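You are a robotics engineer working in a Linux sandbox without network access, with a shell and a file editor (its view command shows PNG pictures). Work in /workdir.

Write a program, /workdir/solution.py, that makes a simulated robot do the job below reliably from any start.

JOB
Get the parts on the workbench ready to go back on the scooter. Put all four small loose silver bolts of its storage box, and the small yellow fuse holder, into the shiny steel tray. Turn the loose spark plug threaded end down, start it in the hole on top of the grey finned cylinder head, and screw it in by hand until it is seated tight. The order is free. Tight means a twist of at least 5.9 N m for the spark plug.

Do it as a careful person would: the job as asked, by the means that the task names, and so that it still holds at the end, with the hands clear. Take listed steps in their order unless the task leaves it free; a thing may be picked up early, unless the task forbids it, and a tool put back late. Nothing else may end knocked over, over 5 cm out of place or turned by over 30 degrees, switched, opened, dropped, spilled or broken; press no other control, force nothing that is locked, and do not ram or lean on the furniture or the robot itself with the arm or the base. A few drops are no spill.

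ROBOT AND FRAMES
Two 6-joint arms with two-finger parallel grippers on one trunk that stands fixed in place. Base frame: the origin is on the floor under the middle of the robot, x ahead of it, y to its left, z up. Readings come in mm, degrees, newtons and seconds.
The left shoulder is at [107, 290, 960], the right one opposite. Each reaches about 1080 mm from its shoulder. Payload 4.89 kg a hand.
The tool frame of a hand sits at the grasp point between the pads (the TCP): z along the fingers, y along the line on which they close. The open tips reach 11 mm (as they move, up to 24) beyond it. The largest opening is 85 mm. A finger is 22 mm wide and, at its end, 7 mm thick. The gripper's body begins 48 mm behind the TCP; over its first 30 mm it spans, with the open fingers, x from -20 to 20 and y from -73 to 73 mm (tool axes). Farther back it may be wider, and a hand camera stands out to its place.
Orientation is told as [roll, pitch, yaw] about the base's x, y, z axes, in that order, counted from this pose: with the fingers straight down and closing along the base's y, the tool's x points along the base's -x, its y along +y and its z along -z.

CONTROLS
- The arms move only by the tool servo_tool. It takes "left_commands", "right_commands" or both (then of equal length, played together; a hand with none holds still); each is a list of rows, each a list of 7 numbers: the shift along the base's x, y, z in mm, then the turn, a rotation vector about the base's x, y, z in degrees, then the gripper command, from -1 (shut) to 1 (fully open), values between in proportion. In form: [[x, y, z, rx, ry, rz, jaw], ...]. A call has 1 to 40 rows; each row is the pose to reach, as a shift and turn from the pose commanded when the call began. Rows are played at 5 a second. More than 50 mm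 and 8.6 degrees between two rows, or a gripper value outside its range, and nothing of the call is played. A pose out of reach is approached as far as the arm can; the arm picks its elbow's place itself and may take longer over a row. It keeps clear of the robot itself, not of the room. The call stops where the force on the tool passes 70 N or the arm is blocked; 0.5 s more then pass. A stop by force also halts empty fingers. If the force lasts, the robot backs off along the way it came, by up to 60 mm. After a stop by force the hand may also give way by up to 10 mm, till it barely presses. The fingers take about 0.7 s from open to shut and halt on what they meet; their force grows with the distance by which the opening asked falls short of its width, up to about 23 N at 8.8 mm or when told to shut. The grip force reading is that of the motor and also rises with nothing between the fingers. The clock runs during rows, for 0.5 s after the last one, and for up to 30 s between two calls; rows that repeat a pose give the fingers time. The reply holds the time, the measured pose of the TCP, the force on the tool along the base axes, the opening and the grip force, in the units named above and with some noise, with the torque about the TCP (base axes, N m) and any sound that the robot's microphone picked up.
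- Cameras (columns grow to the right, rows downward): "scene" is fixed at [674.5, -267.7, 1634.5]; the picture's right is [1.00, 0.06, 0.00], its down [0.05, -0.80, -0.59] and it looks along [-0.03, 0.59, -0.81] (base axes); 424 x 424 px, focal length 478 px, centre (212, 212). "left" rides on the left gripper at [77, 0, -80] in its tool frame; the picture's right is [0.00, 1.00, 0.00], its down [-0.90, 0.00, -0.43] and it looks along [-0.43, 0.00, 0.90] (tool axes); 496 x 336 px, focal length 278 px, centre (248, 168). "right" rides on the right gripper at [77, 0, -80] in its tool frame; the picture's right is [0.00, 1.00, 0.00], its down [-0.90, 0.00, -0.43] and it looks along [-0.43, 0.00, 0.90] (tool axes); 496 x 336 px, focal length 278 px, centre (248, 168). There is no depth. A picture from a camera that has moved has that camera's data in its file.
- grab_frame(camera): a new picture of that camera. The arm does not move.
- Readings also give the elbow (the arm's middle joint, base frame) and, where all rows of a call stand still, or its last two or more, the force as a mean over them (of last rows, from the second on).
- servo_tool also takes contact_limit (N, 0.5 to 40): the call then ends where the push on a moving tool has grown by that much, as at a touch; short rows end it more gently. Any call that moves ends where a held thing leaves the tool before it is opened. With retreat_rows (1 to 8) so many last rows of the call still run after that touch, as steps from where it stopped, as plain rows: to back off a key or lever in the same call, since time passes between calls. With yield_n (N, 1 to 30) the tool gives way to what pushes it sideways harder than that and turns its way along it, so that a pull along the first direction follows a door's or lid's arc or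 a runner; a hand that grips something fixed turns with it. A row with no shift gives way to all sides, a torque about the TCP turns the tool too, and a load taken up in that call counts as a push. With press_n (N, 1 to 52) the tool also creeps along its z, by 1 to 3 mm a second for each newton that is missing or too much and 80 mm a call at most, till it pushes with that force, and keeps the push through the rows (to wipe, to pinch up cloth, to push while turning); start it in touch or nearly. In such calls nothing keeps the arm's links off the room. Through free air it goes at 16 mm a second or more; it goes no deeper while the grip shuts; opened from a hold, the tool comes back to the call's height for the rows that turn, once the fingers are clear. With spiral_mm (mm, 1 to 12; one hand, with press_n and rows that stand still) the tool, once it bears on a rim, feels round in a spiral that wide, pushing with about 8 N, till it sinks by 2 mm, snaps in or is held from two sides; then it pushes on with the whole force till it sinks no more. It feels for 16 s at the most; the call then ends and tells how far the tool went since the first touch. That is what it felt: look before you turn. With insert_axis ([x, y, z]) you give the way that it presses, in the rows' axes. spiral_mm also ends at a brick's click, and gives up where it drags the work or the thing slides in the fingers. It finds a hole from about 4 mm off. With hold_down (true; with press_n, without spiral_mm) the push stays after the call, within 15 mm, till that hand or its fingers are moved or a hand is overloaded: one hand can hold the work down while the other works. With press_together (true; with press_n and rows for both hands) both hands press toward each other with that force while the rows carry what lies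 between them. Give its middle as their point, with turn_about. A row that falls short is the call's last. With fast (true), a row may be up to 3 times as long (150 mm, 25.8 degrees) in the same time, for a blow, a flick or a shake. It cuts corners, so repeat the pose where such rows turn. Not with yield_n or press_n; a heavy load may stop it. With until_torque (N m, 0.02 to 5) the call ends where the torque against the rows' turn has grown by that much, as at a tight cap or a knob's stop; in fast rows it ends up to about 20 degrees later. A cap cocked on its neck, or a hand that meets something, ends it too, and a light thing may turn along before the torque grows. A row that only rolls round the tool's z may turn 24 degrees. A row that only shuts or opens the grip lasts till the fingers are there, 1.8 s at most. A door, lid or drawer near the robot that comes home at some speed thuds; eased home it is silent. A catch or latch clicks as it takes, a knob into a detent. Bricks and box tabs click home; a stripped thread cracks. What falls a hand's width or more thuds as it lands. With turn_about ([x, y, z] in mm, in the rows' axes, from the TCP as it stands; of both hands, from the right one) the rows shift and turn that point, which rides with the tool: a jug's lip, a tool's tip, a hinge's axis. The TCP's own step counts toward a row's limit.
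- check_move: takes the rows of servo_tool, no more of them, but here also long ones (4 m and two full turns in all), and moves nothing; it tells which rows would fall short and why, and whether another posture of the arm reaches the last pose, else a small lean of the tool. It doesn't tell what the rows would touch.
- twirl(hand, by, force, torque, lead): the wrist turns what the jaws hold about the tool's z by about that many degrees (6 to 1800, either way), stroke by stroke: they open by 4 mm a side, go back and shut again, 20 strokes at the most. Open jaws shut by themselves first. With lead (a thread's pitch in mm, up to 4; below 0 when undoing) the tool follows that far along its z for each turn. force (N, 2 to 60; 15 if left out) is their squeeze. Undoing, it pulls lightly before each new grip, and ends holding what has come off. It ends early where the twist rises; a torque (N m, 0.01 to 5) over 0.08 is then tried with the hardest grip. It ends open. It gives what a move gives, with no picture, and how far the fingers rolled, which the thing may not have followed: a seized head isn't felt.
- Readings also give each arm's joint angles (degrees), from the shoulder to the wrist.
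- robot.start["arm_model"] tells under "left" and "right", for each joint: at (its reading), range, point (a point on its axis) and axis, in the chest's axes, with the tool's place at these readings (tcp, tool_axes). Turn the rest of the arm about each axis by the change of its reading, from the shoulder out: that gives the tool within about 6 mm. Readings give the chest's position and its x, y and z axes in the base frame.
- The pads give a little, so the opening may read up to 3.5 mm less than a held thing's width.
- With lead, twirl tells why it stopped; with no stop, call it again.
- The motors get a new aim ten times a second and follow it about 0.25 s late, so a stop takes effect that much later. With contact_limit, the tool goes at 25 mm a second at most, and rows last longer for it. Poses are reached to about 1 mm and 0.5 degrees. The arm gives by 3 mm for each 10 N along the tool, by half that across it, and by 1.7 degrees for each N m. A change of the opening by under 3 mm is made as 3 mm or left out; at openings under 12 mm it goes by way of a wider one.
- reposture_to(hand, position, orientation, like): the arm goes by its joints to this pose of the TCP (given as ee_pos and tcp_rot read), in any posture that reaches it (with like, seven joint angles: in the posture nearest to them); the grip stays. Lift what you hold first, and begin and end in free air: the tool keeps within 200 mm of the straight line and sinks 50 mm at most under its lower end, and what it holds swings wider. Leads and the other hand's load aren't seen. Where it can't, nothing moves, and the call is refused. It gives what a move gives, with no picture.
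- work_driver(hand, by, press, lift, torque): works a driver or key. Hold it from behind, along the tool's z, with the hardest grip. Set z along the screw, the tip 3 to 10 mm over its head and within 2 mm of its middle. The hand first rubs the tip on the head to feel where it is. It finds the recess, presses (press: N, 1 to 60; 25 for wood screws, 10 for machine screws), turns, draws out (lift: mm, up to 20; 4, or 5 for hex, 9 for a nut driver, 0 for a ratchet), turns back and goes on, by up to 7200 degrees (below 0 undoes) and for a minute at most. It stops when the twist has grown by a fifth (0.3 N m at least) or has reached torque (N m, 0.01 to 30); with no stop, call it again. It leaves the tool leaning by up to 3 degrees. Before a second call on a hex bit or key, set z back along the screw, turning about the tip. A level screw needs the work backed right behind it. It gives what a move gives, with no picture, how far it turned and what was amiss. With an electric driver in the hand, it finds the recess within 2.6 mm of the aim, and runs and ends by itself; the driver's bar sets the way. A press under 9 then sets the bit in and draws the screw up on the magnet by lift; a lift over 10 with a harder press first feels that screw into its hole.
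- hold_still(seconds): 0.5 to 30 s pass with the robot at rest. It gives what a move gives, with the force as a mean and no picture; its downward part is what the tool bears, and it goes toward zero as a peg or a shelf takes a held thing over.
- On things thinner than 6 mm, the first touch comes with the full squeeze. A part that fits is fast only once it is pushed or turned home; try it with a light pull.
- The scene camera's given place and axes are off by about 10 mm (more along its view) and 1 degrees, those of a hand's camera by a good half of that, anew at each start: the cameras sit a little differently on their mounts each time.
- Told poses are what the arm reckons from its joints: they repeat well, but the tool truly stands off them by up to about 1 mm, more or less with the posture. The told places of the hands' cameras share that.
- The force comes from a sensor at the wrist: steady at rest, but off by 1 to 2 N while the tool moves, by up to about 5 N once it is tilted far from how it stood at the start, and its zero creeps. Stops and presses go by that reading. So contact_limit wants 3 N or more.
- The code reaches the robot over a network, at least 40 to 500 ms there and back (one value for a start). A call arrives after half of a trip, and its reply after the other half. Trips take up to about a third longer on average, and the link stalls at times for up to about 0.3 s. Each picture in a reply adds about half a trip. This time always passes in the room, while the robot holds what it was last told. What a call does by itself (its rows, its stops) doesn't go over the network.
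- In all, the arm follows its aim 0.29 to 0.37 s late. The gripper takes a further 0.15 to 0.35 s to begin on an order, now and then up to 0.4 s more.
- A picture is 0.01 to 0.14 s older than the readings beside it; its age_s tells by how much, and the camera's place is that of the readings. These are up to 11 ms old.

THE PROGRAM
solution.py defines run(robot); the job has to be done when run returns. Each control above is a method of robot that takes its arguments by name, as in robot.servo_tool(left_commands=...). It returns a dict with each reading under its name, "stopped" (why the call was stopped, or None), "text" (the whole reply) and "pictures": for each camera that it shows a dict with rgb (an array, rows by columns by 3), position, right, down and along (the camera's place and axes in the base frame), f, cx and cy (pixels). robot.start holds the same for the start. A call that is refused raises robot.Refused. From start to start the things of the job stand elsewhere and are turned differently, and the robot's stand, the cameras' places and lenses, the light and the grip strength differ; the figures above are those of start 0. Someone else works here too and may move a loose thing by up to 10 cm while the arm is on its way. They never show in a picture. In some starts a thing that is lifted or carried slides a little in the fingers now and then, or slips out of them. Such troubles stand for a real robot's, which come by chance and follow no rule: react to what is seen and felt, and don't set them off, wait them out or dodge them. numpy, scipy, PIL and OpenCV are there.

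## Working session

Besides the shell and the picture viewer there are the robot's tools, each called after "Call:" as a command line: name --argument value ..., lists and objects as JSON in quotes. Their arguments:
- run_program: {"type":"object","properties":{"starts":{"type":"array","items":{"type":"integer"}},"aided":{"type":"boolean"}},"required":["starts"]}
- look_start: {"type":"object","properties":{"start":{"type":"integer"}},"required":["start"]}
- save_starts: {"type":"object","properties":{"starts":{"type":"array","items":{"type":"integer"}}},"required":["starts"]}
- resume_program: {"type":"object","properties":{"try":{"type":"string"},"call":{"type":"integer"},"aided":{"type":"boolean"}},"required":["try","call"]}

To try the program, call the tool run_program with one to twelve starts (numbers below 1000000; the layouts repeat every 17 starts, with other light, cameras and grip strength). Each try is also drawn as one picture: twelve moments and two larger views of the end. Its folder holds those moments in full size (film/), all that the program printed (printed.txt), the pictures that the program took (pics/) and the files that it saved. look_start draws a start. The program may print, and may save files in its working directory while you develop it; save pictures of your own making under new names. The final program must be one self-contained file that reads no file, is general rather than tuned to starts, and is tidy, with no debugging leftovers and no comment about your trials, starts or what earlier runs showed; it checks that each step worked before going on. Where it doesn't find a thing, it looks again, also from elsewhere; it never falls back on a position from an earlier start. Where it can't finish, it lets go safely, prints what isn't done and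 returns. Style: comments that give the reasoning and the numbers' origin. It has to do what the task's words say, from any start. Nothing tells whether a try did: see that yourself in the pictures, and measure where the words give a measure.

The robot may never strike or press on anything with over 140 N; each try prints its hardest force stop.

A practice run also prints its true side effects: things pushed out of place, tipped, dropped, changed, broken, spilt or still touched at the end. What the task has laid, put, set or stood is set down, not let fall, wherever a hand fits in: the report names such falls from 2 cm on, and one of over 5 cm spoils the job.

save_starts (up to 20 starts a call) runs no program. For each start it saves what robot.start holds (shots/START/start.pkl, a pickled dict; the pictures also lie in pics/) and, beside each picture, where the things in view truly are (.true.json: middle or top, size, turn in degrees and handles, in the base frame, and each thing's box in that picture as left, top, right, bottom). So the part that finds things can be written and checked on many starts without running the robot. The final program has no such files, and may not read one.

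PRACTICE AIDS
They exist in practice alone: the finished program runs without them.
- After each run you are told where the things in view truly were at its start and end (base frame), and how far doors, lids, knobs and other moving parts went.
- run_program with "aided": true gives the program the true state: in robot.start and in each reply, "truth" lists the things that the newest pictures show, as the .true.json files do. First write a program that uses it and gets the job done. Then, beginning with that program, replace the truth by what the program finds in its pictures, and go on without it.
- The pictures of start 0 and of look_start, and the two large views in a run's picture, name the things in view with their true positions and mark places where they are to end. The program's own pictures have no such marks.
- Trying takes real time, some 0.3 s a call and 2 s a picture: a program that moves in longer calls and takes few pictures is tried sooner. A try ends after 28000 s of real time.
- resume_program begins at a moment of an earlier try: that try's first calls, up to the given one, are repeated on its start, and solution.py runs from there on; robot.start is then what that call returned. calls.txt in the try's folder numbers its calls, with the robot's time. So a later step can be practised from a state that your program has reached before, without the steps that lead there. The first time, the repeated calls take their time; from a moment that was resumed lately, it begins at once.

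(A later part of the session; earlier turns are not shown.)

```bash
cd /workdir && sed -n 420,800p final.py
```

```text
    """A patch as the three nearest views of each spot show it. Their middle value drops glare and the arm's shadow."""

    def __init__(self, views, patch):
        self.patch = patch
        points = patch.points()
        layers = np.full((min(len(views), 3), *points.shape), np.nan, np.float32)
        distances = np.full(layers.shape[:3], np.inf, np.float32)
        for view in views:
            tones, shown = view.draw(patch, view.tones)
            distance = np.linalg.norm(points - view.pose()[0], axis=-1)
            nearer = np.nonzero(shown & (distance < distances.max(axis=0)))
            farthest = (distances[(slice(None), *nearer)].argmax(axis=0), *nearer)
            layers[farthest], distances[farthest] = tones[nearer], distance[nearer]
        layers.sort(axis=0)
        count = np.isfinite(layers).sum(axis=0, keepdims=True)
        middle = lambda n: np.take_along_axis(layers, np.maximum(n, 0) // 2, axis=0)[0]
        self.tones = np.nan_to_num((middle(count - 1) + middle(count)) / 2)
        self.seen = count[0, ..., 0] > 0
        self.light, self.warmth, self.green = np.moveaxis(self.tones, -1, 0)
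        # Bare metal is 0.15 to 0.3 less warm than the wood, a stain less than 0.1.
        self.grey = np.clip((-self.warmth - 0.04) / 0.14, 0, 1)
        # Yellow plastic is 0.15 to 0.5 greener than the wood, tan plastic 0.1; the dark is too noisy to tell.
        self.tint = np.clip((self.green - 0.02) / 0.07, 0, 1) * np.clip(self.light + 1.5, 0, 1)
        self.dull = 0.7 * self.grey - self.light               # steel is darker than the wood or, if it mirrors a lamp, grey
        self.rough = np.abs(self.light - blur(self.light, 3 / patch.scale))


def box(u0, u1, v0, v1=None):
    """The region from u0 to u1 along a thing's axis and, on both sides of it, out to v0 or from v0 to v1."""
    v0, v1 = (0, v0) if v1 is None else (v0, v1)
    return lambda u, v: (u >= u0) & (u <= u1) & (np.abs(v) >= v0) & (np.abs(v) <= v1)


def ring(r0, r1):
    return lambda u, v: (np.hypot(u, v) >= r0) & (np.hypot(u, v) <= r1)


def both(*regions):
    return lambda u, v: np.any([region(u, v) for region in regions], axis=0)


def left(region):
    return lambda u, v: region(u, v) & (v > 0)


def right(region):
    return lambda u, v: region(u, v) & (v < 0)


def rim(d0, d1):
    """The band from d0 to d1 outside the tray's rim, a rectangle of 160 by 110 mm with corners of radius 20."""
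    def region(u, v):
        u, v = np.abs(u) - 60, np.abs(v) - 35
        d = np.hypot(np.maximum(u, 0), np.maximum(v, 0)) + np.minimum(np.maximum(u, v), 0) - 20
        return (d >= d0) & (d <= d1)
    return region


def facing(region, du, dv, aspect=1.0):
    return lambda u, v: region(u, v) & (u * du + v * dv > aspect ** (abs(du) - abs(dv)) * np.abs(u * dv + v * du))


def inside(found, region, points):
    """Whether points lie in a region that is given in the axes of a found thing."""
    offsets, yaw = np.asarray(points)[..., :2] - found.point[:2], found.yaw or 0
    return region(offsets @ heading(yaw)[:2], offsets @ heading(yaw + 90)[:2])


SIDES = (1, 0), (-1, 0), (0, 1), (0, -1)


# A shape: its height above what it lies on, its radius, the turn after which it looks the same, and its marks.
# A mark says that a map is higher in one region than in another, typically by so much. All sizes are in mm.
Shape = namedtuple("Shape", "height radius period marks")

# u runs toward the thread: white ceramic 10 wide, copper collar, brown hexagon, dark thread that ends black.
CERAMIC, HEXAGON, THREAD = box(-25, -3, 4.5), box(2, 14, 6), box(20, 33, 4.5)
PLUG = Shape(9, 40, 360, [("light", CERAMIC, left(box(-25, -3, 6, 10)), 0.6), ("light", CERAMIC, right(box(-25, -3, 6, 10)), 0.6),
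                          ("light", CERAMIC, HEXAGON, 0.7), ("light", HEXAGON, THREAD, 0.6),
                          ("light", both(box(20, 33, 6, 10), box(34, 38, 5)), THREAD, 0.7),
                          ("warmth", box(-2, 14, 6), CERAMIC, 0.2)])
# u = 0 is the middle of the plastic body, 36 long and 18 wide; u runs from its yellow end to the metal tab.
YELLOW, TAN = box(-18, 2, 9), box(6, 18, 8)
FUSE = Shape(10, 30, 360, [("tint", YELLOW, half(box(-18, 2, 11, 16)), 1.0) for half in (left, right)]
             + [("tint", TAN, half(box(6, 18, 10, 15)), 1.0) for half in (left, right)]
             + [("tint", YELLOW, box(-25, -20, 9), 1.0), ("tint", box(12, 18, 8), box(20, 25, 8), 1.0),
                ("green", YELLOW, TAN, 0.08), ("light", box(-18, 18, 8), box(-18, 18, 11, 16), 0.15)])
TRAY = Shape(25, 105, 180, [("grey", facing(rim(-12, -1), *side, 1.45), facing(rim(2, 10), *side, 1.45), 0.8) for side in SIDES]
             + [("grey", rim(-60, -12), rim(2, 10), 0.7), ("light", rim(2, 10), rim(-12, -3), 0.6)])
# u = 0 is the middle, 72.5 from the T bar (180 by 10) and 77.5 from the mouth of the socket (72 by 22).
SPANNER = Shape(11, 130, 360, [("grey", half(box(-77, -68, 12, 88)), half(both(box(-88, -80, 12, 88), box(-65, -57, 12, 88))), 0.7)
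                               for half in (left, right)]
                + [("grey", box(-62, 2, 5), box(-62, 2, 8, 16), 0.7), ("grey", box(8, 77, 9), box(8, 77, 13, 21), 0.7),
                   ("grey", box(58, 77, 8), box(80, 100, 8), 0.7)])
# The hole, 10.5 across, is black in a boss of 26; grey fins stand round that.
HOLE = Shape(98, 46, 1, [("light", facing(ring(6, 12), *side), ring(0, 5), 0.8) for side in SIDES]
             + [("grey", facing(ring(6, 40), *side), None, 1.0) for side in SIDES] + [("rough", ring(20, 44), None, 0.2)])
# The head's board is as brown as the bench; its four bolts, 120 by 160 apart, tell how it lies. u runs along the ports.
BOARD = Shape(20, 112, 180, [("dull", lambda u, v: ring(0, 5)(abs(u) - 60, abs(v) - 80),
                              lambda u, v: ring(7, 11)(abs(u) - 60, abs(v) - 80), 0.9)])
HOLE_EDGE = Shape(98, 8, 1, [("light", facing(ring(5.3, 7), *side), facing(ring(3.5, 5.2), *side), 1.2) for side in SIDES])


def scores(chart, shape, yaw):
    """How well the shape fits at each pixel: the geometric mean of its marks, so 1 is typical and a missing mark gives 0."""
    n = int(shape.radius / chart.patch.scale) + 1
    fine = (np.arange(3 * (2 * n + 1)) - 3 * n - 1) * chart.patch.scale / 3
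    (c, s, _), x, y = heading(yaw), fine[None, :], fine[:, None]
    u, v = c * x + s * y, c * y - s * x

    def mean(region):
        if region is None:
            return 0
        cover = cv2.resize(region(u, v).astype(np.float32), (2 * n + 1,) * 2, interpolation=cv2.INTER_AREA)
        return cover / cover.sum()

    product = chart.seen * 1.0
    for name, high, low, typical in shape.marks:
        step = cv2.filter2D(getattr(chart, name), -1, mean(high) - mean(low), borderType=cv2.BORDER_CONSTANT)
        # No mark counts for much more than is typical, or a glare could make up for a weak one.
        product = product * np.tanh(np.maximum(step, 0) / typical * 0.7) / np.tanh(0.7)
    return product ** (1 / len(shape.marks))


def best_fits(chart, shape, yaws, allowed=1.0):
    """The places at which the shape fits, the best first and each a radius away from those before it."""
    best, turned, points = -1.0, 0.0, chart.patch.points()
    for yaw in yaws:
        fit = scores(chart, shape, yaw) * allowed
        best, turned = np.maximum(fit, best), np.where(fit > best, yaw, turned)
    while True:
        peak = np.unravel_index(best.argmax(), best.shape)
        yield Found(float(best[peak]), points[peak], float(turned[peak]))
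        best[np.linalg.norm(points - points[peak], axis=-1) < shape.radius] = 0


def find(views, shape, middle, half, likely=lambda points: True):
    """Searches the views for a shape that lies on the level of middle and within half of it, first coarsely, then finely."""
    scale, step = (3.0, 4.0) if shape.radius > 60 else (1.5, 10.0)
    level = middle[2] + shape.height
    patch = Patch(at(middle, level), np.add(half, shape.radius), scale)
    allowed = (np.abs(patch.points() - middle)[..., :2] <= half).all(axis=-1) & likely(patch.points())
    rough, fine = list(islice(best_fits(Chart(views, patch), shape, np.arange(0, shape.period, step), allowed), 4)), []
    for found in rough:
        if found.score >= 0.75 * rough[0].score:                # a coarse step may cost a quarter of the score
            patch = Patch(found.point, shape.radius + 4 * scale, scale / 3)
            allowed = np.linalg.norm(patch.points() - found.point, axis=-1) < 3 * scale
            yaws = found.yaw + np.arange(-7, 8) * step / 10 if shape.period > 1 else [0]
            fine.append(next(best_fits(Chart(views, patch), shape, yaws, allowed)))
    return max(fine, key=lambda found: found.score)


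def grey_spots(chart, inset):
    """Spots of a bolt's size, 14 across and 22 long, with wood all round as far as the bench goes; yaw is None if round."""
    scale, places = chart.patch.scale, chart.patch.points()
    insets, margin = inset(places), int(10 / scale)
    disc = lambda mm: cv2.getStructuringElement(cv2.MORPH_ELLIPSE, (int(mm / scale) | 1,) * 2)
    warmth = blur(np.minimum(chart.warmth, 0.05), 1.0 / scale)
    # The colour of the dark under the bench's edge is noise.
    deficit = cv2.morphologyEx(warmth, cv2.MORPH_BLACKHAT, disc(25)) * (chart.seen & ((insets > -5) | (chart.light > -0.8)))
    blobs, spots = [], []
    for least in 0.09, 0.16:                                    # the second parts a bolt from a shadow beside it
        # The flange's underside mirrors the wood and parts head and shank; closing by 5 mm joins them.
        labels, _ = ndimage.label(cv2.morphologyEx((deficit > least).astype(np.uint8), cv2.MORPH_CLOSE, disc(5)))
        for label, spans in enumerate(ndimage.find_objects(labels), 1):
            near = tuple(slice(max(span.start - margin, 0), span.stop + margin) for span in spans)
            blobs.append((near, labels[near] == label))
    for near, blob in blobs:
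        if not 60 < blob.sum() * scale ** 2 < 450:
            continue
        axes = np.linalg.eigh(np.cov(places[near][blob, :2].T))[1]
        spread = places[near][blob, :2] @ axes
        width, length = np.ptp(spread, axis=0) + scale
        gap = ndimage.distance_transform_edt(~blob) * scale
        around = (gap > 1.5) & (gap < 5) & (insets[near] > 0)
        if not (7 < width < 22 and length < 31 and around.sum() * scale ** 2 > 60 and chart.seen[near][gap < 3].all()):
            continue
        level = np.median(warmth[near][around])
        depth = level - np.percentile(warmth[near][blob], 15)
        score = min(depth / 0.18, 1) * np.mean(warmth[near][around] > level - depth / 2) ** 4
        middle = at(axes @ (spread.max(axis=0) + spread.min(axis=0)) / 2, chart.patch.middle[2])
        on_wood = level > -0.14 and np.median(chart.light[near][around]) > -1
        if on_wood and score > 0.45 and all(np.linalg.norm(spot.point - middle) > 12 for spot in spots):
            spots.append(Found(float(score), middle, bearing(axes[:, 1]) if length > 1.35 * width else None))
    return spots


def find_bolts(views, level, inset):
    """Grey spots, each rated by the better half of the views that show its place: a part of a tall thing wanders."""
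    sightings = [(view, grey_spots(Chart([view], Patch(view.lift(view.K[:2, 2], level), 420, 1.2)), inset)) for view in views]
    spots = [(np.linalg.norm(spot.point - view.pose()[0]), spot) for view, found in sightings for spot in found]
    bolts = []
    for _, spot in sorted(spots, key=lambda s: s[0]):
        near = lambda others, mm: [other.score for other in others if np.linalg.norm(other.point - spot.point) < mm]
        if not near(bolts, 13):
            votes = sorted(max(near(found, 9), default=0) for view, found in sightings
                           if view.draw(Patch(spot.point, 12, 12), view.tones)[1].any())
            # One view alone is less sure than several.
            bolts.append(spot._replace(score=sum(votes[len(votes) // 2:]) / ((len(votes) + 1) // 2 + 0.2)))
    return bolts


def sight_hole(views, guess):
    """The hole's middle: where the rays through the middle of its edge meet. Also how far they miss that point."""
    starts, rays = [], []
    for view in views:
        found = next(best_fits(Chart([view], Patch(guess, 16, 0.16)), HOLE_EDGE, [0]))
        if found.score > 0.4:
            starts.append(view.pose()[0])
            rays.append(unit(found.point - starts[-1]))
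    if len(rays) < 2:
        raise Trouble("the hole's edge is not to be seen")
    across = np.array([np.eye(3) - np.outer(ray, ray) for ray in rays])
    point = np.linalg.solve(across.sum(axis=0), np.einsum("nij,nj->i", across, starts))
    return point, np.linalg.norm(np.einsum("nij,nj->ni", across, point - starts), axis=1).max()


def block(x, y, z, step):
    """Points that fill a box, at most step apart."""
    spans = [np.linspace(low, high, int(np.ceil((high - low) / step)) + 1) for low, high in (x, y, z)]
    return np.stack(np.meshgrid(*spans), axis=-1).reshape(-1, 3)


def tip_length(opening):
    """How far the finger tips reach beyond the TCP: they swing forward on an arc as they shut."""
    return np.interp(opening, [0, 30, 60, 85], [24.5, 23.5, 19, 11])


def hand_points(opening):
    """Points on the gripper, its camera and the wrist, in tool axes."""
    tip, gap = tip_length(opening), opening / 2
    # Each slice of a finger: how far behind the tip, half its width, its outer side.
    slices = (0, 11, gap + 7), (10, 11, gap + 9), (22, 11, gap + 16), (36, 14, gap + 25), (55, 20, 50 + gap / 2), (85, 20, 73)
    finger = np.vstack([block((-half, half), (gap, outer), (tip - back,) * 2, 8 + back / 4) for back, half, outer in slices])
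    camera = block((52, 102), (-27, 27), (-105, -55), 26)
    wrist = [radius * heading(angle) + z * UP for z, radius in ((-90, 42), (-150, 45), (-210, 60), (-280, 75)) for angle in range(0, 360, 30)]
    return np.vstack([finger, finger * [1, -1, 1], camera, wrist])


# What the known things take up: regions in the axes of their shapes, each with its height. The first holds all the others.
BODIES = {"head": [(box(-90, 90, 97), 0), (box(-76, 76, 96), 24), (box(-90, 90, 36), 80), (box(-56, 56, 56), 100)],
          "tray": [(rim(-60, 8), 0), (rim(-12, -5), 12), (rim(-5, 0), 26)],
          "spanner": [(both(box(-86, 86, 19), box(-86, -59, 98)), 0), (both(box(-78, 78, 11), box(-78, -67, 90)), 24)],
          "plug": [(box(-39, 39, 15), 0), (box(-33, 33, 9), 18)],
          "fuse": [(box(-24, 52, 15), 0), (box(-18, 46, 9), 14)],
          "bolt": [(ring(0, 17), 0), (ring(0, 10), 22)],
          "standing plug": [(ring(0, 12), 165)],
          "seated plug": [(ring(0, 12), 147)],
          "standing spanner": [(ring(0, 92), 256)]}


class Room:
    """How high things stand on the bench. A place is empty wherever a camera sees bare wood behind it."""

    LEVELS = np.array([1, 8, 16, 24, 32, 44, 58, 72, 86, 100, 125, 150, 190, 260])

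    def __init__(self, views, bench, marks):
        self.patch, self.bench = Patch([630, 0, bench], (480, 840), 3), bench
        self.xy = self.patch.points()[..., :2]
        standing = self.outline(Chart(views, self.patch), marks)
        self.insets, self.carved = self.distances(standing), np.zeros(standing.shape)
        # A ray that passes the bench's edge tells nothing, unless it meets a floor that looks like the wood.
        ends = (view.lift(np.dstack(np.indices(view.clear.shape)[::-1]), bench) for view in views)
        woods = [np.float32(np.dstack([wooden(view.tones), self.inset(end) > 0])) for view, end in zip(views, ends)]
        for level, above in zip(self.LEVELS, np.r_[self.LEVELS[1:], 260]):
            drawn = [view.draw(self.layer(level), wood, farthest=700) for view, wood in zip(views, woods)]
            shown = sum(ok * (wood.max(axis=-1) > 0.5) for wood, ok in drawn)
            bare = sum(ok * (wood[..., 0] > 0.5) for wood, ok in drawn)
            # Metal may mirror the wood in one view, so a third of them, or three, have to agree.
            standing = standing & (bare < np.clip(shown / 3, 1, 3))
            if level == self.LEVELS[0]:
                standing = ndimage.binary_opening(standing & (shown > 0), np.ones((2, 2)))
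            self.carved[standing] = above
        self.carved = ndimage.grey_closing(self.carved, 5)      # brown labels and the like carve narrow holes
        self.bulky = ndimage.binary_opening(self.carved > 44, iterations=4)      # wider than a bolt
        self.carved[self.flat(views) & (self.carved > 32)] = 32
        self.things, self.ways = [], None

    def layer(self, level):
        return Patch(at(self.patch.middle, self.bench + level), self.patch.half * self.patch.scale, self.patch.scale)

    def flat(self, views):
        """Where the views show one pattern on a level under 30 mm. A wide, low thing hides much wood and so seems tall."""
        patterns, agreement = [blur(view.tones[..., 0], 1) - blur(view.tones[..., 0], 4) for view in views], 0
        for level in 14, 20, 26:
            drawn, shown = map(np.array, zip(*[view.draw(self.layer(level), pattern) for view, pattern in zip(views, patterns)]))
            others = shown.sum(axis=0) - 1
            total, power = (drawn * shown).sum(axis=0), (drawn ** 2 * shown).sum(axis=0)
            # The outline is left out, and plain surfaces count for little: the foot of a tall thing would agree too.
            weight = ndimage.binary_erosion(self.carved > level, iterations=4) & (others > 1)
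            agreement = np.maximum(agreement, blur((total ** 2 - power) * weight, 7) / (blur(power * others * weight, 7) + 0.004))
        return agreement > 0.36

    def outline(self, chart, marks):
        """The bench top: the hull of the well lit wood that has marks at its level. The floor may be as brown."""
        labels, _ = ndimage.label(ndimage.binary_opening(chart.seen & wooden(chart.tones) & (chart.light > -0.4), iterations=2))
        counts = np.bincount(labels[self.cells(marks)])
        wood = np.isin(labels, np.flatnonzero(counts > len(marks) / 20)) & (labels > 0)
        hull = cv2.convexHull(np.argwhere(wood)[:, ::-1].astype(np.int32))
        return ndimage.binary_erosion(cv2.fillConvexPoly(np.zeros(wood.shape, np.uint8), hull, 1), iterations=2)

    def cells(self, points):
        pixels = np.clip(np.round(self.patch.pixel(points)).astype(int), 0, np.subtract(self.patch.size, 1))
        return pixels[..., 1], pixels[..., 0]

    def distances(self, region):
        """How far each cell lies within the region; below 0 outside it."""
        within = lambda cells: np.minimum(cv2.distanceTransform(cells.astype(np.uint8), cv2.DIST_L2, 5), 40)
        return (within(region) - within(~region) - 0.5) * self.patch.scale

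    def inset(self, points):
        """How far points lie within the bench's edge."""
        return self.insets[self.cells(points)]

    def on_top(self, points):
        return self.inset(points) > -15                         # a thing may jut out over the edge

    def put(self, kind, found):
        """Enters a known thing; its true outline replaces the carved one."""
        own = inside(found, BODIES[kind][0][0], self.xy) & (~self.bulky | (kind in ("head", "tray")))
        self.carved[own], self.bulky[own] = 0, False
        self.things.append((kind, found))
        self.ways = None

    def take(self, found):
        self.things = [thing for thing in self.things if thing[1] is not found]
        self.ways = None

    def all(self, kind):
        return [found for name, found in self.things if name == kind]

    def vacant(self, points):
        """Where a small part may lie: on the bench, and neither within a known thing nor within a bulky one."""
        taken = [inside(found, BODIES[kind][0][0], points) for kind, found in self.things if kind != "bolt"]
        return self.on_top(points) & ~self.bulky[self.cells(points)] & ~np.any(taken, axis=0)

    def height(self):
        known = [inside(found, region, self.xy) * height for kind, found in self.things for region, height in BODIES[kind]]
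        return np.max([self.carved, *known], axis=0)

    def clearance(self, points):
        """The least sideways room between the points and what stands higher than they are; below 0 inside a thing."""
        if self.ways is None:
            height = self.height()
            self.ways = np.array([self.distances(height <= level) for level in self.LEVELS])
        levels = np.maximum(np.searchsorted(self.LEVELS, points[..., 2] - self.bench, side="right") - 1, 0)
        return float(self.ways[(levels, *self.cells(points))].min())


CAMERA, SIGHT = np.array([77.0, 0.0, -80.0]), unit([-0.43, 0.0, 0.90])      # a hand camera's place and axis in tool axes
SHAPES = {"tray": TRAY, "spanner": SPANNER, "fuse": FUSE, "plug": PLUG}
# The least score at which a shape counts as seen. A long T-wrench looks much like the spanner.
SURE = {"head": 0.7, "tray": 0.7, "spanner": 0.9, "fuse": 0.7, "plug": 0.85}

# One way to do something: what speaks against it (in mm of room), the arm, the fingers' opening and the tool's poses.
Option = namedtuple("Option", "cost arm opening poses")


class Workplace:
    """The two arms, of which one works while the other is parked, and what is known of the bench."""

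    # The left camera's stations for a survey: x, y, the tool's yaw, and the angle by which the view slants forward.
    # They show each spot in reach three times or so; the turned ones show how high things are and the camera's errors.
    STATIONS = ((420, 430, 0, 8), (210, 200, 0, 25), (420, 130, 0, 8), (540, 130, 0, 25), (620, 260, -75, 25), (690, 150, 0, 28),
                (730, 430, 0, 28), (560, 430, 0, 25), (660, 400, 70, 25), (780, 330, 150, 5), (620, 60, 90, 20))

    def __init__(self, robot):
        self.robot = robot
        self.arms = [Arm(robot, "left"), Arm(robot, "right")]
        self.cameras = {arm: Camera() for arm in self.arms}
        self.chest = robot.start["chest position"][2]
        self.arm = self.room = self.bench = self.marks = None
        self.origin = None              # the pose at which the load was taken up
        self.fixed = {}                 # the head and what stands on it, by kind
        self.sought = dict(SHAPES)      # the loose things, but for those that are where they are to end
        self.missed = {}                # by kind, where a close look has just found nothing
        self.surveys = 0

    def see(self):
        arm = self.arm
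        arm.rest()                                              # a picture is older than the readings beside it
```

```bash
cd /workdir && sed -n 800,1180p final.py
```

```text
        arm.rest()                                              # a picture is older than the readings beside it
        picture = self.robot.grab_frame(camera=arm.side)["pictures"][arm.side]
        return View(picture, self.cameras[arm], arm.width)

    def park(self, arm):
        """Beside the robot, over shoulder height and out of the other arm's way."""
        self.arm, pose = arm, ([350, np.copysign(480, arm.chain.base[1]), self.chest + 190], TOOL_DOWN)
        arm.go(*pose) if self.room is None else self.travel(*pose)
        self.arm = None

    def use(self, arm):
        if self.arm not in (None, arm):
            self.park(self.arm)
        self.arm = arm

    def nearest(self, *points):
        """The arms, first the one that has less far to reach."""
        return sorted(self.arms, key=lambda arm: max(np.linalg.norm((p - arm.chain.base)[:2]) for p in points))

    def near(self, points):
        """Whether an arm can take a thing there, with its fingers leaning out."""
        return np.min([np.linalg.norm((points - arm.chain.base)[..., :2], axis=-1) for arm in self.arms], axis=0) < 1030

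    def sweep(self):
        """Pictures of all that the arms reach, from 240 mm over the shoulders; each new sweep takes them from elsewhere."""
        views, shift = [], min(self.surveys, 1) * 50 * heading(140 * self.surveys)
        for arm in sorted(self.arms, key=lambda arm: arm is not self.arm):
            self.use(arm)
            self.park(arm)
            self.use(arm)
            arm.opening, sign = 85, np.sign(arm.chain.base[1])
            for x, y, yaw, slant in self.STATIONS:
                R = attitude(sign * yaw, (slant - 25.5) * heading(sign * yaw))
                p = [x, sign * y, self.chest + 240] + shift - R @ CAMERA
                if arm.reaches((p, R)):
                    arm.go(p, R, within=np.inf)                 # any place near the station will do
                    views.append(self.see())
        self.surveys += 1
        return views

    def survey(self):
        """Looks over the whole bench and enters in a new room what it finds."""
        if self.room is None:
            for arm in self.arms:
                self.park(arm)
        views = self.sweep()
        if self.bench is None:
            for camera in self.cameras.values():
                camera.learn_wood([view for view in views if view.camera is camera])
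            self.bench, self.marks = calibrate(views, rough_level(views, self.chest - np.arange(60, 340, 10)))
        room = self.room = Room(views, self.bench, self.marks)
        corners = room.xy[(room.insets > 0) & (np.linalg.norm(room.xy, axis=-1) < 1150)]
        middle, half = at((corners.min(axis=0) + corners.max(axis=0)) / 2, self.bench), np.ptp(corners, axis=0) / 2 + 15
        if "head" not in self.fixed:                            # it is bolted down, and the plug will hide its hole
            hole = find(views, HOLE, middle, half, room.on_top)
            if hole.score > SURE["head"]:
                self.fixed["head"] = hole._replace(yaw=find(views, BOARD, at(hole.point, self.bench), 6).yaw)
        for kind, found in self.fixed.items():
            room.put(kind, found)
        small = lambda points: room.vacant(points) & self.near(points)
        for kind, shape in self.sought.items():
            # Other things may chance to look like this one, so the place of such a miss is left out once.
            missed, fits = self.missed.pop(kind, np.zeros(3)), room.on_top if shape.radius > 60 else small
            found = find(views, shape, middle, half, lambda points: fits(points) & (np.linalg.norm(points - missed, axis=-1) > 20))
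            if found.score > SURE[kind]:
                room.put(kind, found)
        for bolt in find_bolts(views, self.bench + 9, room.inset):
            # The farther from the tray, the more likely a grey spot is the tip of some tool.
            score = bolt.score - sum(np.linalg.norm(bolt.point - tray.point) for tray in room.all("tray")) / 2500
            if score > 0.6 and small(bolt.point):
                room.put("bolt", bolt._replace(score=score))

    def known(self, kind):
        """The surest thing of this kind in the room."""
        if not self.room.all(kind):
            raise Trouble(f"no {kind} is to be seen")
        return max(self.room.all(kind), key=lambda found: found.score)

    def fix(self, kind, point):
        """Notes a thing that stands on the head, or with None that it is gone."""
        self.room.take(self.fixed.pop(kind, None))
        if point is not None:
            self.fixed[kind] = Found(1, point, 0)
            self.room.put(kind, self.fixed[kind])

    def choose(self, options, enough=10, least=-6):
        """The best option within reach; its arm is then in use. Room counts up to enough; the map is good to about 6 mm."""
        rated = []
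        for option in options:
            hand = hand_points(option.opening)
            room = min(self.room.clearance(p + hand @ R.T) for p, R in option.poses)
            if room >= least:
                rated.append((option.cost - min(room, enough), option))
        for _, option in sorted(rated, key=lambda r: r[0]):
            if option.arm.reaches(*option.poses):
                self.use(option.arm)
                if not option.arm.hindered(*option.poses):
                    return option
        return None

    def travel(self, p, R):
        """Up, across and down, as low as is clear: what slips out then does not fall far."""
        arm, goal = self.arm, (np.asarray(p, float), R)
        points = np.vstack([hand_points(arm.opening), hand_points(arm.width)] + ([] if arm.load is None else [arm.load]))
        overs, beside = ((25, 5), 12) if arm.load is None else ((6,), 8)
        q = arm.chain.route(arm.q, (arm.p, arm.R), goal, step=100)[1]
        ends = [] if q is None else [(pose, arm.chain.ceiling(qk, *pose)) for qk, pose in ((arm.q, (arm.p, arm.R)), (q, goal))]
        best, most = None, -6
        for over, z in product(overs if ends else (), np.arange(min(arm.p[2], p[2]), self.bench + 420, 10)):
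            # Where the arm is too stretched or folded to rise any farther, it eases by as much as it has yet to rise.
            (up, out), (down, back) = [[(at(pk, np.clip(z, pk[2], top)) + rise * (UP + arm.chain.easing(pk)), Rk)
                                        for rise in (0, max(z - top, 0))] for (pk, Rk), top in ends]
            poses = arm.path([up, out, back, down, goal], step=15)
            if poses:
                swept = np.array([pk + points @ Rk.T for leg in poses[1:4] for pk, Rk in leg]) - over * UP
                room = self.room.clearance(swept) if swept[..., 2].min() > self.bench + 8 else -np.inf
                if room > most:
                    best, most = [up, out, back, down, goal], room
                if room > beside:
                    break
        if best is None:
            raise Trouble(f"the {arm.side} arm has no clear way to {np.round(p)}")
        for pose in best:
            if np.linalg.norm(pose[0] - arm.p) > 1 or np.linalg.norm(rotvec(pose[1] @ arm.R.T)) > 0.5:
                arm.go(*pose)

    def look(self, point, distance, yaw):
        """A picture with the point in its middle, taken with the fingers open and about at this yaw."""
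        arm, outward = self.arm, unit(at(point - self.arm.chain.base, 0))
        options = []
        for farther, lean, off in product((0, 50, 100), (0, 20, 35, -20), (0, 30, -30, 70, -70, 120, -120, 180)):
            R = attitude(yaw + off, lean * outward)
            p = point - R @ ((distance + farther) * SIGHT + CAMERA)
            options.append(Option(farther / 20 + abs(lean) / 10 + abs(off) / 30, arm, 85, [(p - 25 * UP, R), (p, R)]))
        option = self.choose(options, enough=15, least=12)
        if option is None:
            raise Trouble(f"the {arm.side} arm finds no place to look at {np.round(point)}")
        self.travel(*option.poses[-1])
        if arm.width < 80:
            arm.grip(85)
        return self.see()

    def examine(self, kind, guess):
        """Finds a thing from close by, also if someone has moved it by up to 10 cm, and enters it anew."""
        arm, room = self.arm, self.room
        near, last = 200 if kind in ("bolt", "fuse", "plug") else 300, guess
        outward = bearing(guess.point - arm.chain.base)
        yaw = outward if guess.yaw is None else outward + wrap(guess.yaw - outward, 180)
        room.take(guess)
        for distance, off in (near, 0), (near + 120, 0), (near, 90), (near, -90), (near, 0):
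            room.put(kind, last)
            try:
                view = self.look(last.point, distance, yaw + off)
            finally:
                room.take(last)
            if kind == "bolt":
                spots = grey_spots(Chart([view], Patch(last.point, 135, 0.6)), room.inset)
                # One that lies where another is known to lie is that other one.
                bolts = [spot for spot in spots if room.vacant(spot.point)
                         and all(np.linalg.norm(spot.point - other.point) > 8 for other in room.all(kind))]
                found = min(bolts, key=lambda b: np.linalg.norm(b.point - last.point), default=None)
            else:
                found = find([view], SHAPES[kind], last.point - SHAPES[kind].height * UP, 115)
                found = found if found.score > SURE[kind] else None
            if found and distance == near and np.linalg.norm(found.point - last.point) < 25:
                room.put(kind, found)
                return found
            last = found or last
        self.missed[kind] = guess.point
        raise Trouble(f"the {kind} is not to be seen near {np.round(guess.point)}")

    def pick(self, option, widths, load, deeper=0):
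        """Closes the fingers at the option's pose; load is the points of the thing, in the base frame.

        The lower finger of a rolled hand rises as it closes, so the hand may then go deeper by so many mm.
        """
        self.use(option.arm)
        arm, (p, R) = option.arm, option.poses[0]
        arm.opening = option.opening
        self.travel(p + 28 * UP, R)
        arm.go(p + 28 * UP, R, within=0.6)
        if arm.feel(p, R, step=4) and arm.p[2] > p[2] + 3:
            arm.go(p + 40 * UP, R)
            raise Trouble(f"the fingers met something {arm.p[2] - p[2]:.0f} mm over {np.round(p)}")
        if deeper:
            arm.grip(widths[1])
            arm.feel(p + deeper * R[:, 2], R, step=1)
        width = arm.grip(0)
        if not widths[0] < width < widths[1]:
            arm.grip(option.opening)
            arm.go(p + 40 * UP, R)
            raise Trouble(f"the fingers closed to {width:.0f} mm at {np.round(p)}")
        arm.load, self.origin = (load - arm.p) @ arm.R, (arm.p, arm.R)
        # Something may overhang the thing, as the head's ports do: then it is first drawn out sideways.
        points = arm.p + 3 * UP + np.vstack([hand_points(width), arm.load]) @ arm.R.T
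        shifts = [np.zeros(3)] + [18 * heading(angle) for angle in range(0, 360, 30)]
        shift = max(shifts, key=lambda shift: min(self.room.clearance(points + shift), 5))
        if shift.any():
            arm.go(arm.p + 3 * UP, R)
            arm.go(arm.p + shift, R)

    def set_down(self, p, R, early=6):
        """Lowers the load till it touches, at p or up to early mm higher, and lets go; tells whether it did."""
        arm = self.arm
        self.travel(p + 22 * UP, R)
        touched = arm.feel(p + 8 * UP, R, step=4) or arm.feel(p - 6 * UP, R)
        if not touched or arm.p[2] > p[2] + early:
            arm.go(p + 30 * UP, R)
            return False
        arm.go(arm.p + 1.5 * UP, R)                             # takes the push off, or the thing springs out
        arm.load = None
        arm.grip(arm.width + 13)
        arm.go(arm.p + 45 * UP, R)
        return True

    def let_go(self):
        """After a trouble: what the hand still holds goes back to where it lay, or else down onto what is there."""
        arm = self.arm
        if arm is None or arm.load is None:
            return
        p, R = self.origin
        try:
            if self.set_down(p, R, early=22):
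                return
        except Trouble as trouble:
            print(f"While laying down: {trouble}")
        if arm.load is not None:
            arm.load = None
            arm.play([[0, 0, z, 0, 0, 0] for z in np.linspace(0, p[2] - 10 - arm.p[2], 40)], contact_limit=4)
            arm.grip(arm.width + 13)
            arm.play([[0, 0, 45, 0, 0, 0]])


def persist(work, step, *arguments, tries=5):
    """Does a step. After a trouble the hand lets go, the bench is looked over anew and the step is begun again."""
    for left in reversed(range(tries)):
        try:
            return step(work, *arguments)
        except Trouble as trouble:
            print(f"Trouble: {trouble}")
            work.let_go()
            if not left:
                raise
            work.survey()


# Places in the tray's axes, far enough apart and from its walls for the open fingers. The first is for the fuse holder.
SLOTS = {"fuse": [(21, 18), (21, 0)], "bolt": [(-42, 18), (-42, -18), (42, -18), (0, -18), (-21, 0), (21, -8)]}
TRAY_FLOOR = 4


def from_above(point, R, floor):
    """The tool's place that has the shut finger tips over the point, with their lowest corner 2 mm over the floor."""
    return at(point, floor + 2 + 11 * abs(R[2, 0]) + 12 * abs(R[2, 1])) - tip_length(12) * R[:, 2]


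def grips(arm, part, floor, openings, skews):
    """Ways to take a lying part from above: across it, or askew, leaning or less open where a neighbour is in the way."""
    outward = bearing(part.point - arm.chain.base)
    axis = outward if part.yaw is None else part.yaw
    for opening, skew, back, lean in product(openings, skews, (0, 180), (0, 15, -15, 30, -30)):
        yaw = axis + skew + back
        R = attitude(yaw, lean * heading(yaw))
        cost = (openings[0] - opening) / 3 + abs(lean) / 6 + abs(wrap(yaw - outward)) / 200
        yield Option(cost + (0 if part.yaw is None else abs(skew) / 8), arm, opening, [(from_above(part.point, R, floor), R)])


def stow(work, kind, guess, slots, layout):
    """Takes one small part and sets it down in the first of the slots that is free; layout tells the tray's ends apart."""
    room, tray = work.room, work.known("tray")
    along = layout + wrap(tray.yaw - layout, 180)
    arm, part = work.arm, work.examine(kind, guess)
    room.take(part)
    if kind == "fuse":
        # It is held by its yellow half, 20 mm from its middle; the pads turn it square to them.
        spot, ahead = part._replace(point=part.point - 6 * heading(part.yaw)), 20
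        option = work.choose(grips(arm, spot, work.bench, (38, 30), (0, 8, -8)))
        outline = block((-12, 52), (-9, 9), (0, 12), 10)
    else:
        spot, ahead = part, 0
        option = work.choose(grips(arm, spot, work.bench, (36, 27), range(-75, 91, 15)))
        outline = block((-9, 9), (-9, 9), (0, 21), 10)
    if option is None:
        raise Trouble(f"the fingers have no room at the {kind}")
    axis = bearing(option.poses[0][1][:, 1]) + 90
    axis += 180 * (abs(wrap(axis - (part.yaw or 0))) > 90)
    try:
        work.pick(option, (4, 25), at(spot.point, work.bench) + outline @ turn(axis * UP).T)
    except Trouble:
        room.put(kind, part._replace(score=0.9 * guess.score))  # so the others come first
        raise
    # The part keeps its level: the tool only turns about the upright, to lay it along or across the tray.
    offset, R = work.origin[0] - at(spot.point, work.bench) - ahead * heading(axis), work.origin[1]
    # If a part that has slipped blocks all free slots, this one may lie on top of it.
    for early, (u, v) in product((6, 18), slots):
        options = []
        for yaw in (0, 180) if kind == "fuse" else (0, 90, 180, 270):
            spin = wrap(along + yaw - axis)
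            place = at(tray.point + u * heading(along) + v * heading(along + 90), work.bench + TRAY_FLOOR)
            options.append(Option(abs(spin) / 100, arm, arm.width + 13, [(place + turn(spin * UP) @ offset, turn(spin * UP) @ R)]))
        option = work.choose(options)
        if option and work.set_down(*option.poses[0], early):
            slots.remove((u, v))
            break
    else:
        raise Trouble(f"the {kind} finds no place in the tray")
    # The tray is loose too: see that it is still under the place.
    tips = option.poses[0][0] + 24 * option.poses[0][1][:, 2]
    if not inside(work.examine("tray", tray), rim(-60, -8), tips):
        raise Trouble(f"the {kind} was set down beside the tray")


def stow_all(work, kind, wanted, layout):
    """Puts so many parts of one kind into the tray; returns how many are left."""
    slots, slipped_in, troubles, vain, tray_seen = list(SLOTS[kind]), 0, 0, 0, False
    while wanted and troubles < 10 and vain < 3:
        try:
            if not (work.room.all(kind) and work.room.all("tray")):
                # What slipped out over the tray, and is not on the bench when that is looked over again, lies in the tray.
                if vain and wanted <= slipped_in and work.room.all("tray"):
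                    return 0
                vain += 1
                work.survey()
                continue
            tray, part = work.known("tray"), work.known(kind)
            # There are only so many, so the least sure of the others are something else.
            for other in sorted(work.room.all(kind), key=lambda other: -other.score)[wanted + max(vain - 1, 0):]:
                work.room.take(other)
            work.use(work.nearest(part.point, tray.point)[0])
            if not tray_seen:
                work.examine("tray", tray)
            stow(work, kind, part, slots, layout)
            wanted, vain, tray_seen = wanted - 1, 0, True
        except Trouble as trouble:
            print(f"With the {kind}: {trouble}")
            troubles, tray_seen = troubles + 1, False
            work.let_go()
            if isinstance(trouble, Lost):
                slipped_in += inside(work.known("tray"), rim(-60, 15), work.arm.p)
                vain = 1
                work.survey()
    return wanted


def tidy_up(work):
    """Puts the fuse holder into the tray, as its metal tab would pass for a bolt, and then the bolts. Returns what is not done."""
    layout = persist(work, lambda work: work.known("tray").yaw)
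    left = {"fuse holder": stow_all(work, "fuse", 1, layout)}
    if not left["fuse holder"]:
        del work.sought["fuse"]
    left["bolts"] = stow_all(work, "bolt", 4, layout)
    return [f"{name} not in the tray: {count}" for name, count in left.items() if count]


# The plug, measured from its threaded end: thread to 19 mm, hexagon to 30.5, ceramic to 58, terminal to 66.
PLUG_LENGTH, THREAD_LENGTH, PITCH = 66, 19, 1.0
PLUG_OUTLINE = block((-33, 33), (-8, 8), (0, 16), 9)
# The thread takes from 1.5 mm off, so spots 2 mm apart leave no gap. The first axis is the one that is less well known.
SPOTS = [(0, 0), (2, 0), (-2, 0), (1, 1.8), (-1, -1.8), (-1, 1.8), (1, -1.8), (4, 0), (-4, 0)]


# How a rod sits in the fingers: its axes (the first runs toward its foot) and its foot, both in tool axes.
Hold = namedtuple("Hold", "axes foot")
SLIDE = 18                              # room that is left for an upright rod to slide down in the fingers


def as_held(work, axes, foot):
    """The hold on a rod that lay so when it was gripped. The pads have centred it."""
    p, R = work.origin
    return Hold(R.T @ axes, (foot - p) @ R * [1, 0, 1])


def upright(hold, point, yaw):
    """The pose that stands the rod with its foot on the point, the fingers leaning toward yaw."""
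    R = turn((yaw + 180) * UP) @ turn([0, 90, 0]) @ hold.axes.T
    return point - R @ hold.foot, R


def yaw_of(hold, R):
    """The yaw of an upright pose."""
    return bearing((R @ hold.axes)[:, 1]) + 90
```

```bash
cd /workdir && sed -n 1180,1480p final.py
```

```text
    return bearing((R @ hold.axes)[:, 1]) + 90


def rearing(work, hold, lying, yaw):
    """Poses that raise the held rod from a lying pose onto its foot and turn it to about this yaw, each as low as is clear.

    The bench lets the fingers take a lying rod only some 6 mm deep. Upright, it can slide in them without coming out.
    """
    arm, (p, R), axis, options = work.arm, lying, hold.axes[:, 0], []
    hand, pitch = hand_points(arm.width), unit(np.cross(UP, R @ axis)) * np.degrees(np.arccos(-R[2] @ axis))
    for off, rows in product((0, 40, -40, 80, -80), (12, 6, 0)):
        # Twelve rows would raise it without any turn about the upright; after so many of them the hand goes the straight way.
        tilts = [(p + 5 * k * UP, turn(pitch * k / 12) @ R) for k in range(1, rows + 1)]
        legs = arm.path([lying, *tilts, (p + 80 * UP, upright(hold, p, yaw + off)[1])])
        poses, z, cost = [], p[2], abs(off)
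        for k, (_, Rk) in enumerate(tilts + legs[-1] if legs else ()):
            erect = max(-Rk[2] @ axis, 0)
            points = np.vstack([hand, arm.load, arm.load + SLIDE * erect ** 2 * axis]) @ Rk.T
            z = max(z, work.bench + 4 - points[:, 2].min())
            while work.room.clearance(at(p, z - 3) + points) < min(2 * k - 4, 4) and z < work.bench + 400:
                z += 5
            poses.append((at(p, z), Rk))
            cost += 3 + (z - p[2]) * (1 - erect ** 2) / 2       # how long it takes, and how far the rod may fall while aslant
        # The hand rises ahead of a turn that needs much more height.
        poses = [(at(p, max(q[2], later[2] - 15)), Rk) for (q, Rk), (later, _) in zip(poses, poses[1:] + poses[-1:])]
        if poses:
            options.append(Option(cost, arm, arm.width, [lying] + poses))
    option = work.choose(options, enough=0)
    return option.poses if option else [lying]


def stand_up(work, hold, pose):
    """Carries the rod that has just been taken, upright, to the pose."""
    arm = work.arm
    *via, last = rearing(work, hold, (arm.p, arm.R), yaw_of(hold, pose[1]))
    arm.go(*last, via=via)
    arm.load = np.vstack([arm.load, arm.load + SLIDE * hold.axes[:, 0]])
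    work.travel(*pose)


def locate_hole(work):
    """Views from three sides cancel what is left of the camera's errors."""
    guess = work.known("head").point
    work.use(work.nearest(guess)[0])
    outward = bearing(guess - work.arm.chain.base)
    hole, miss = sight_hole([work.look(guess, 180, outward + off) for off in (120, 0, -120)], guess)
    if miss > 3 or abs(hole[2] - guess[2]) > 8:
        raise Trouble("the views of the hole do not agree")
    return at(hole, guess[2])


def slanted_grips(work, plug, hole):
    """The ceramic between fingers that lean 45 degrees toward the thread: a quarter turn of the wrist then stands the plug up."""
    along = heading(plug.yaw)
    R = attitude(plug.yaw + 180, 45 * along)
    # The axis is 8 mm high; 3 mm more keep the lower corner of the fingers off the bench.
    p = at(plug.point, work.bench + 11) - 11 * along - 20 * R[:, 2]
    for arm in work.arms:
        outward = bearing(hole - arm.chain.base)
        poses = [(p, R), (p + 120 * UP, R), (hole + 80 * UP, attitude(outward, 45 * heading(outward)))]
        yield Option(np.linalg.norm(hole - arm.chain.base) / 100, arm, 30, poses)


def lay_plug_out(work, plug, hole):
    """Takes the plug from above and lays it on a free stretch of the bench, where the slanted grip works."""
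    room, arm = work.room, work.nearest(plug.point, hole)[0]
    hexagon = plug._replace(point=plug.point + 8 * heading(plug.yaw))
    grip = work.choose(grips(arm, hexagon, work.bench, (36, 28), (0,)))
    if grip is None:
        raise Trouble("the fingers have no room at the plug")
    (p, R), options = grip.poses[0], []
    for place, off in product(room.patch.points()[::10, ::10][room.insets[::10, ::10] > 60], (-40, 40)):
        yaw = bearing(place - arm.chain.base) + off
        spin = turn((yaw - plug.yaw) * UP)
        slanted = next(o for o in slanted_grips(work, Found(1, place, yaw), hole) if o.arm is arm)
        poses = [(place + spin @ (p - at(plug.point, work.bench)), spin @ R)] + slanted.poses[:2]
        options.append(Option(np.linalg.norm(place - plug.point) / 10, arm, 36, poses))
    # The plug's ends stand out 30 mm beyond the fingers.
    place = work.choose(options, enough=45, least=35)
    if place is None:
        raise Trouble("the bench has no free place for the plug")
    work.pick(grip, (9, 21), at(plug.point, work.bench) + PLUG_OUTLINE @ turn(plug.yaw * UP).T)
    q, S = place.poses[0]
    if not work.set_down(q, S):
        raise Trouble("the plug does not come to lie")
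    spin = S @ R.T
    laid = Found(1, q + spin @ (plug.point - p), plug.yaw + bearing(spin[:, 0]))
    room.put("plug", laid)
    return laid


def start_thread(work, hole, hold):
    """Sets the held plug on the hole and turns it, spot after spot, till a light pull finds it fast."""
    arm = work.arm
    outward, twist = bearing(hole - arm.chain.base), 40
    stand, foot = partial(upright, hold), hold.foot
    option = work.choose(Option(abs(off) / 15, arm, 30, [stand(hole + height * UP, outward + off + turned) for height, turned in
                                                         ((SLIDE + 7, twist / 2), (0, twist / 2), (0, -twist / 2))]) for off in range(-90, 91, 15))
    if option is None:
        raise Trouble("the hand has no room at the hole")
    yaw = yaw_of(hold, option.poses[0][1])
    stand_up(work, hold, option.poses[0])
    clear = SLIDE + 7
    for along, across in SPOTS:
        spot = hole + along * heading(yaw) + across * heading(yaw + 90)
        arm.go(*stand(spot + clear * UP, yaw), within=0.4)
        arm.rest()
        free = arm.force[2]
        if not arm.feel(*stand(spot - 6 * UP, yaw), step=1.5):
            break
        clear = (arm.p + arm.R @ foot - hole)[2] + 8            # the touch tells how far the plug has slid
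        arm.play([[0, 0, -2.5, 0, 0, 0]] * 3)
        arm.play([[0, 0, 0, 0, 0, -min(angle, twist)] for angle in range(5, twist + 11, 5)], turn_about=(arm.R @ foot).tolist())
        low = (arm.p + arm.R @ foot)[2]
        # The arm gives way, so it is raised bit by bit, till either the plug comes up or it pulls back.
        for _ in range(6):
            arm.play([[0, 0, 3, 0, 0, 0]] * 3)
            if arm.force[2] < free - 4.5:
                return True
            if (arm.p + arm.R @ foot)[2] > low + 3:
                break
    arm.go(*option.poses[0])
    return False


def start_plug(work):
    """Takes the plug from the bench, starts it in its hole and lets go. Returns the hole's place."""
    plug, hole = work.known("plug"), locate_hole(work)
    for _ in range(3):
        plug = work.examine("plug", plug)
        work.room.take(plug)
        option = work.choose(slanted_grips(work, plug, hole), least=2)
        if option:
            break
        plug = lay_plug_out(work, plug, hole)
    else:
        raise Trouble("the plug lies where it cannot be taken")
    arm, axes = option.arm, turn(plug.yaw * UP)
    work.pick(option, (8, 13), at(plug.point, work.bench) + PLUG_OUTLINE @ axes.T)
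    if not start_thread(work, hole, as_held(work, axes, at(plug.point, work.bench + 8) + 33 * axes[:, 0])):
        raise Trouble("the plug's thread does not take")
    arm.load = None
    arm.play([[0, 0, -3, 0, 0, 0]])                             # takes the pull off
    arm.grip(32)
    del work.sought["plug"]
    work.fix("standing plug", hole)
    arm.go(arm.p - 45 * arm.R[:, 2], arm.R)
    return hole


def plug_top(arm, centre, R):
    """The height of the plug's terminal, felt with the shut fingers."""
    above = centre + (PLUG_LENGTH + tip_length(0) + 8) * UP
    arm.go(above, R)
    arm.grip(0)
    if not arm.feel(above - (THREAD_LENGTH + 14) * UP, R):
        raise Trouble("the plug does not stand in its hole")
    top = arm.p[2] - tip_length(0)
    arm.go(above, R)
    arm.grip(28)
    return top


def roll(arm, angle, **options):
    """Turns the upright tool about its axis, in the longest rows that are allowed for that."""
    n = int(np.ceil(abs(angle) / 23.5))
    return arm.play([[0, 0, 0, 0, 0, angle * k / n] for k in range(1, n + 1)], **options)


def find_corners(arm):
    """Turns the shut fingers on, over the seated hexagon, whose corners force them 2 mm apart every 60 degrees.

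    Returns the direction of two of these corners, or None if the plug turns along.
    """
    yaws, widths = [], []
    for _ in range(12):
        roll(arm, -5)
        yaws.append(np.radians(yaw_and_lean(arm.R)[0]))
        widths.append(arm.width)
    waves = np.column_stack([np.cos(6 * np.array(yaws)), np.sin(6 * np.array(yaws)), np.ones(len(yaws))])
    fit = np.linalg.lstsq(waves, widths, rcond=None)[0]
    if np.hypot(*fit[:2]) < 0.7 or np.std(waves @ fit - widths) > 0.35:
        return None
    return bearing(fit) / 6 + 90                                # the fingers close across the tool's yaw


def run_down(work, hole):
    """Screws the started plug in with the fingers till it sits. Returns its axis and the direction of two of its corners."""
    arm, centre, stroke = work.nearest(hole)[0], hole.copy(), 300
    work.use(arm)
    outward = bearing(hole - arm.chain.base)
    work.travel(hole + 115 * UP, attitude(outward))
    # The wrist's last joint goes 175 degrees to either side, so the strokes are laid evenly about its middle.
    first = outward - arm.q[5] * np.sign(arm.chain.forward(arm.q)[3][5, 2]) + stroke / 2
    R = attitude(first)
    for _ in range(4):
        depth = hole[2] + PLUG_LENGTH - plug_top(arm, centre, R)
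        for _ in range(12):
            # The tips are 3.5 mm over the hexagon's lower edge: that keeps them off the boss when the plug is down.
            arm.go(at(centre, hole[2] - min(depth, THREAD_LENGTH) + 22.5 + tip_length(16)), R, within=1.5)
            if not 14 < arm.grip(0) < 20:
                raise Trouble(f"the fingers closed to {arm.width:.0f} mm on the plug's hexagon")
            # The plug has pushed the hand onto its axis, in the direction in which the fingers close.
            centre += arm.R[:, 1] * ((arm.p - centre) @ arm.R[:, 1]) * [1, 1, 0]
            # The free thread takes 0.08 N m; the weakest grip slips over the corners at about 0.25.
            seated = roll(arm, -stroke, until_torque=0.17)
            centre += arm.R[:, 1] * ((arm.p - centre) @ arm.R[:, 1]) * [1, 1, 0]
            turned = (first - yaw_and_lean(arm.R)[0] + 20) % 360 - 20
            depth += PITCH * turned / 360
            arm.grip(28)
            roll(arm, turned)
            if seated:
                arm.grip(0)
                corners = find_corners(arm)
                arm.grip(28)
                if corners is not None:
                    depth = hole[2] + PLUG_LENGTH - plug_top(arm, centre, R)
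                    if depth < THREAD_LENGTH - 4:
                        raise Trouble(f"the plug binds {depth:.0f} mm down its thread of {THREAD_LENGTH}")
                    work.fix("standing plug", None)
                    work.fix("seated plug", centre)
                    return centre, corners
    raise Trouble("the plug turns but does not come to its seat")


# The spanner, from its middle: the socket's mouth at 77.5 mm, the T bar at -72.5. It lies with the socket raised by 4 degrees.
SPANNER_OUTLINE = np.vstack([block((5, 77.5), (-11, 11), (-11, 11), 12), block((-78, 5), (-6, 6), (-6, 6), 12),
                             block((-78, -67), (-90, 90), (-5, 5), 12)])
MOUTH, BAR = 77.5, -72.5
TIGHT, AIM = 5.9, 7.2                   # N m: what is asked, and that with a margin for the sensor and the socket's drag


def lying(work, spanner):
    """The axes and the middle of the spanner as it lies on the bench."""
    return turn(spanner.yaw * UP) @ turn([0, -4.4, 0]), at(spanner.point, work.bench + 10.6)


def shaft_grips(work, spanner, home, arms):
    """The shaft, near the centre of weight, between fingers that lean toward the socket; the same hold must reach its home.

    The shaft has twelve flats and rolls off its edges, so the hand is rolled by 15 degrees to meet two flats.
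    """
    for arm, lean, rolled in product(arms, (28, 35, 20), (15, -15)):
        poses = []
        for axes, middle in lying(work, spanner), lying(work, home):
            R, p = axes @ turn([rolled, 0, 0]) @ attitude(180, (lean - 4.4, 0, 0)), middle - 14 * axes[:, 0]
            # The finger tips go as deep as they can, their lowest corner 1.5 mm over the bench.
            p = p + R[:, 2] * ((p + hand_points(24) @ R.T)[:, 2].min() - work.bench - 1.5) / -R[2, 2]
            poses += [(p, R), (p + 60 * UP, R)]
        yield Option(abs(lean - 28) / 4, arm, 24, poses)


def take_spanner(work, home):
    room, spanner = work.room, work.known("spanner")
    room.take(spanner)
    option = work.choose(shaft_grips(work, spanner, home, work.arms))
    room.put("spanner", spanner)
    if option:
        spanner = work.examine("spanner", spanner)
        room.take(spanner)
        option = work.choose(shaft_grips(work, spanner, home, [work.arm]))
    if option is None:
        raise Trouble("the spanner lies where it cannot be taken")
    axes, middle = lying(work, spanner)
    work.pick(option, (9, 15), middle + SPANNER_OUTLINE @ axes.T, deeper=2.5)
    return as_held(work, axes, middle + MOUTH * axes[:, 0])


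def lay_spanner(work, hold, home):
    """Lays the spanner down as it lay at first, but up to 15 mm farther from its neighbours."""
    arm, (axes, middle) = work.arm, lying(work, home)
    R = axes @ hold.axes.T
    p = middle + MOUTH * axes[:, 0] - R @ hold.foot
    points = p + np.vstack([hand_points(25), arm.load]) @ R.T
    shifts = [shift for shift in [np.zeros(3)] + [15 * heading(angle) for angle in range(0, 360, 30)] if arm.reaches((p + shift, R))]
    shift = max(shifts, key=lambda shift: min(work.room.clearance(points + shift), 18), default=None)
    if shift is None:
        raise Trouble("the arm does not reach the spanner's place")
    if arm.R[2] @ hold.axes[:, 0] < -0.5:                       # it is upright
        *via, last = rearing(work, hold, (p + shift + 22 * UP, R), yaw_of(hold, arm.R))[::-1]
        work.travel(*(via or [last])[0])
        arm.go(*last, via=via[1:])
    if not work.set_down(p + shift, R, early=12):
        raise Trouble("the spanner does not come to lie in its place")
    work.room.put("spanner", home._replace(point=home.point + shift))


def lower_socket(arm, hold, centre, above, R):
    """Feels the socket's way down from the pose above the plug; tells whether it is over the hexagon."""
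    mouth = lambda: (arm.p + arm.R @ hold.foot - centre)[2]
    # The mouth may land on the terminal, 47 mm over the boss, or on the ceramic, 39 to 34, which it passes from 3 mm off.
    # From the collar down, 17, it is guided. The pads centre it, so it can be off only in the direction of their lean.
    for off in 0, 4, -4, 8, -8, 12, -12:
        spot = above + off * heading(yaw_of(hold, R))
        arm.go(spot, R, within=0.7, via=[(at(arm.p, above[2]), R)])
        arm.feel(spot - (58 + SLIDE) * UP, R, step=3)
        if mouth() < 32:
            break
    # Over the plug, and not beside it, the socket is held from both sides.
    arm.play([[0, 0, 3, 0, 0, 0]])
    across, forces = unit(np.cross(arm.R[:, 2], UP)), []
```

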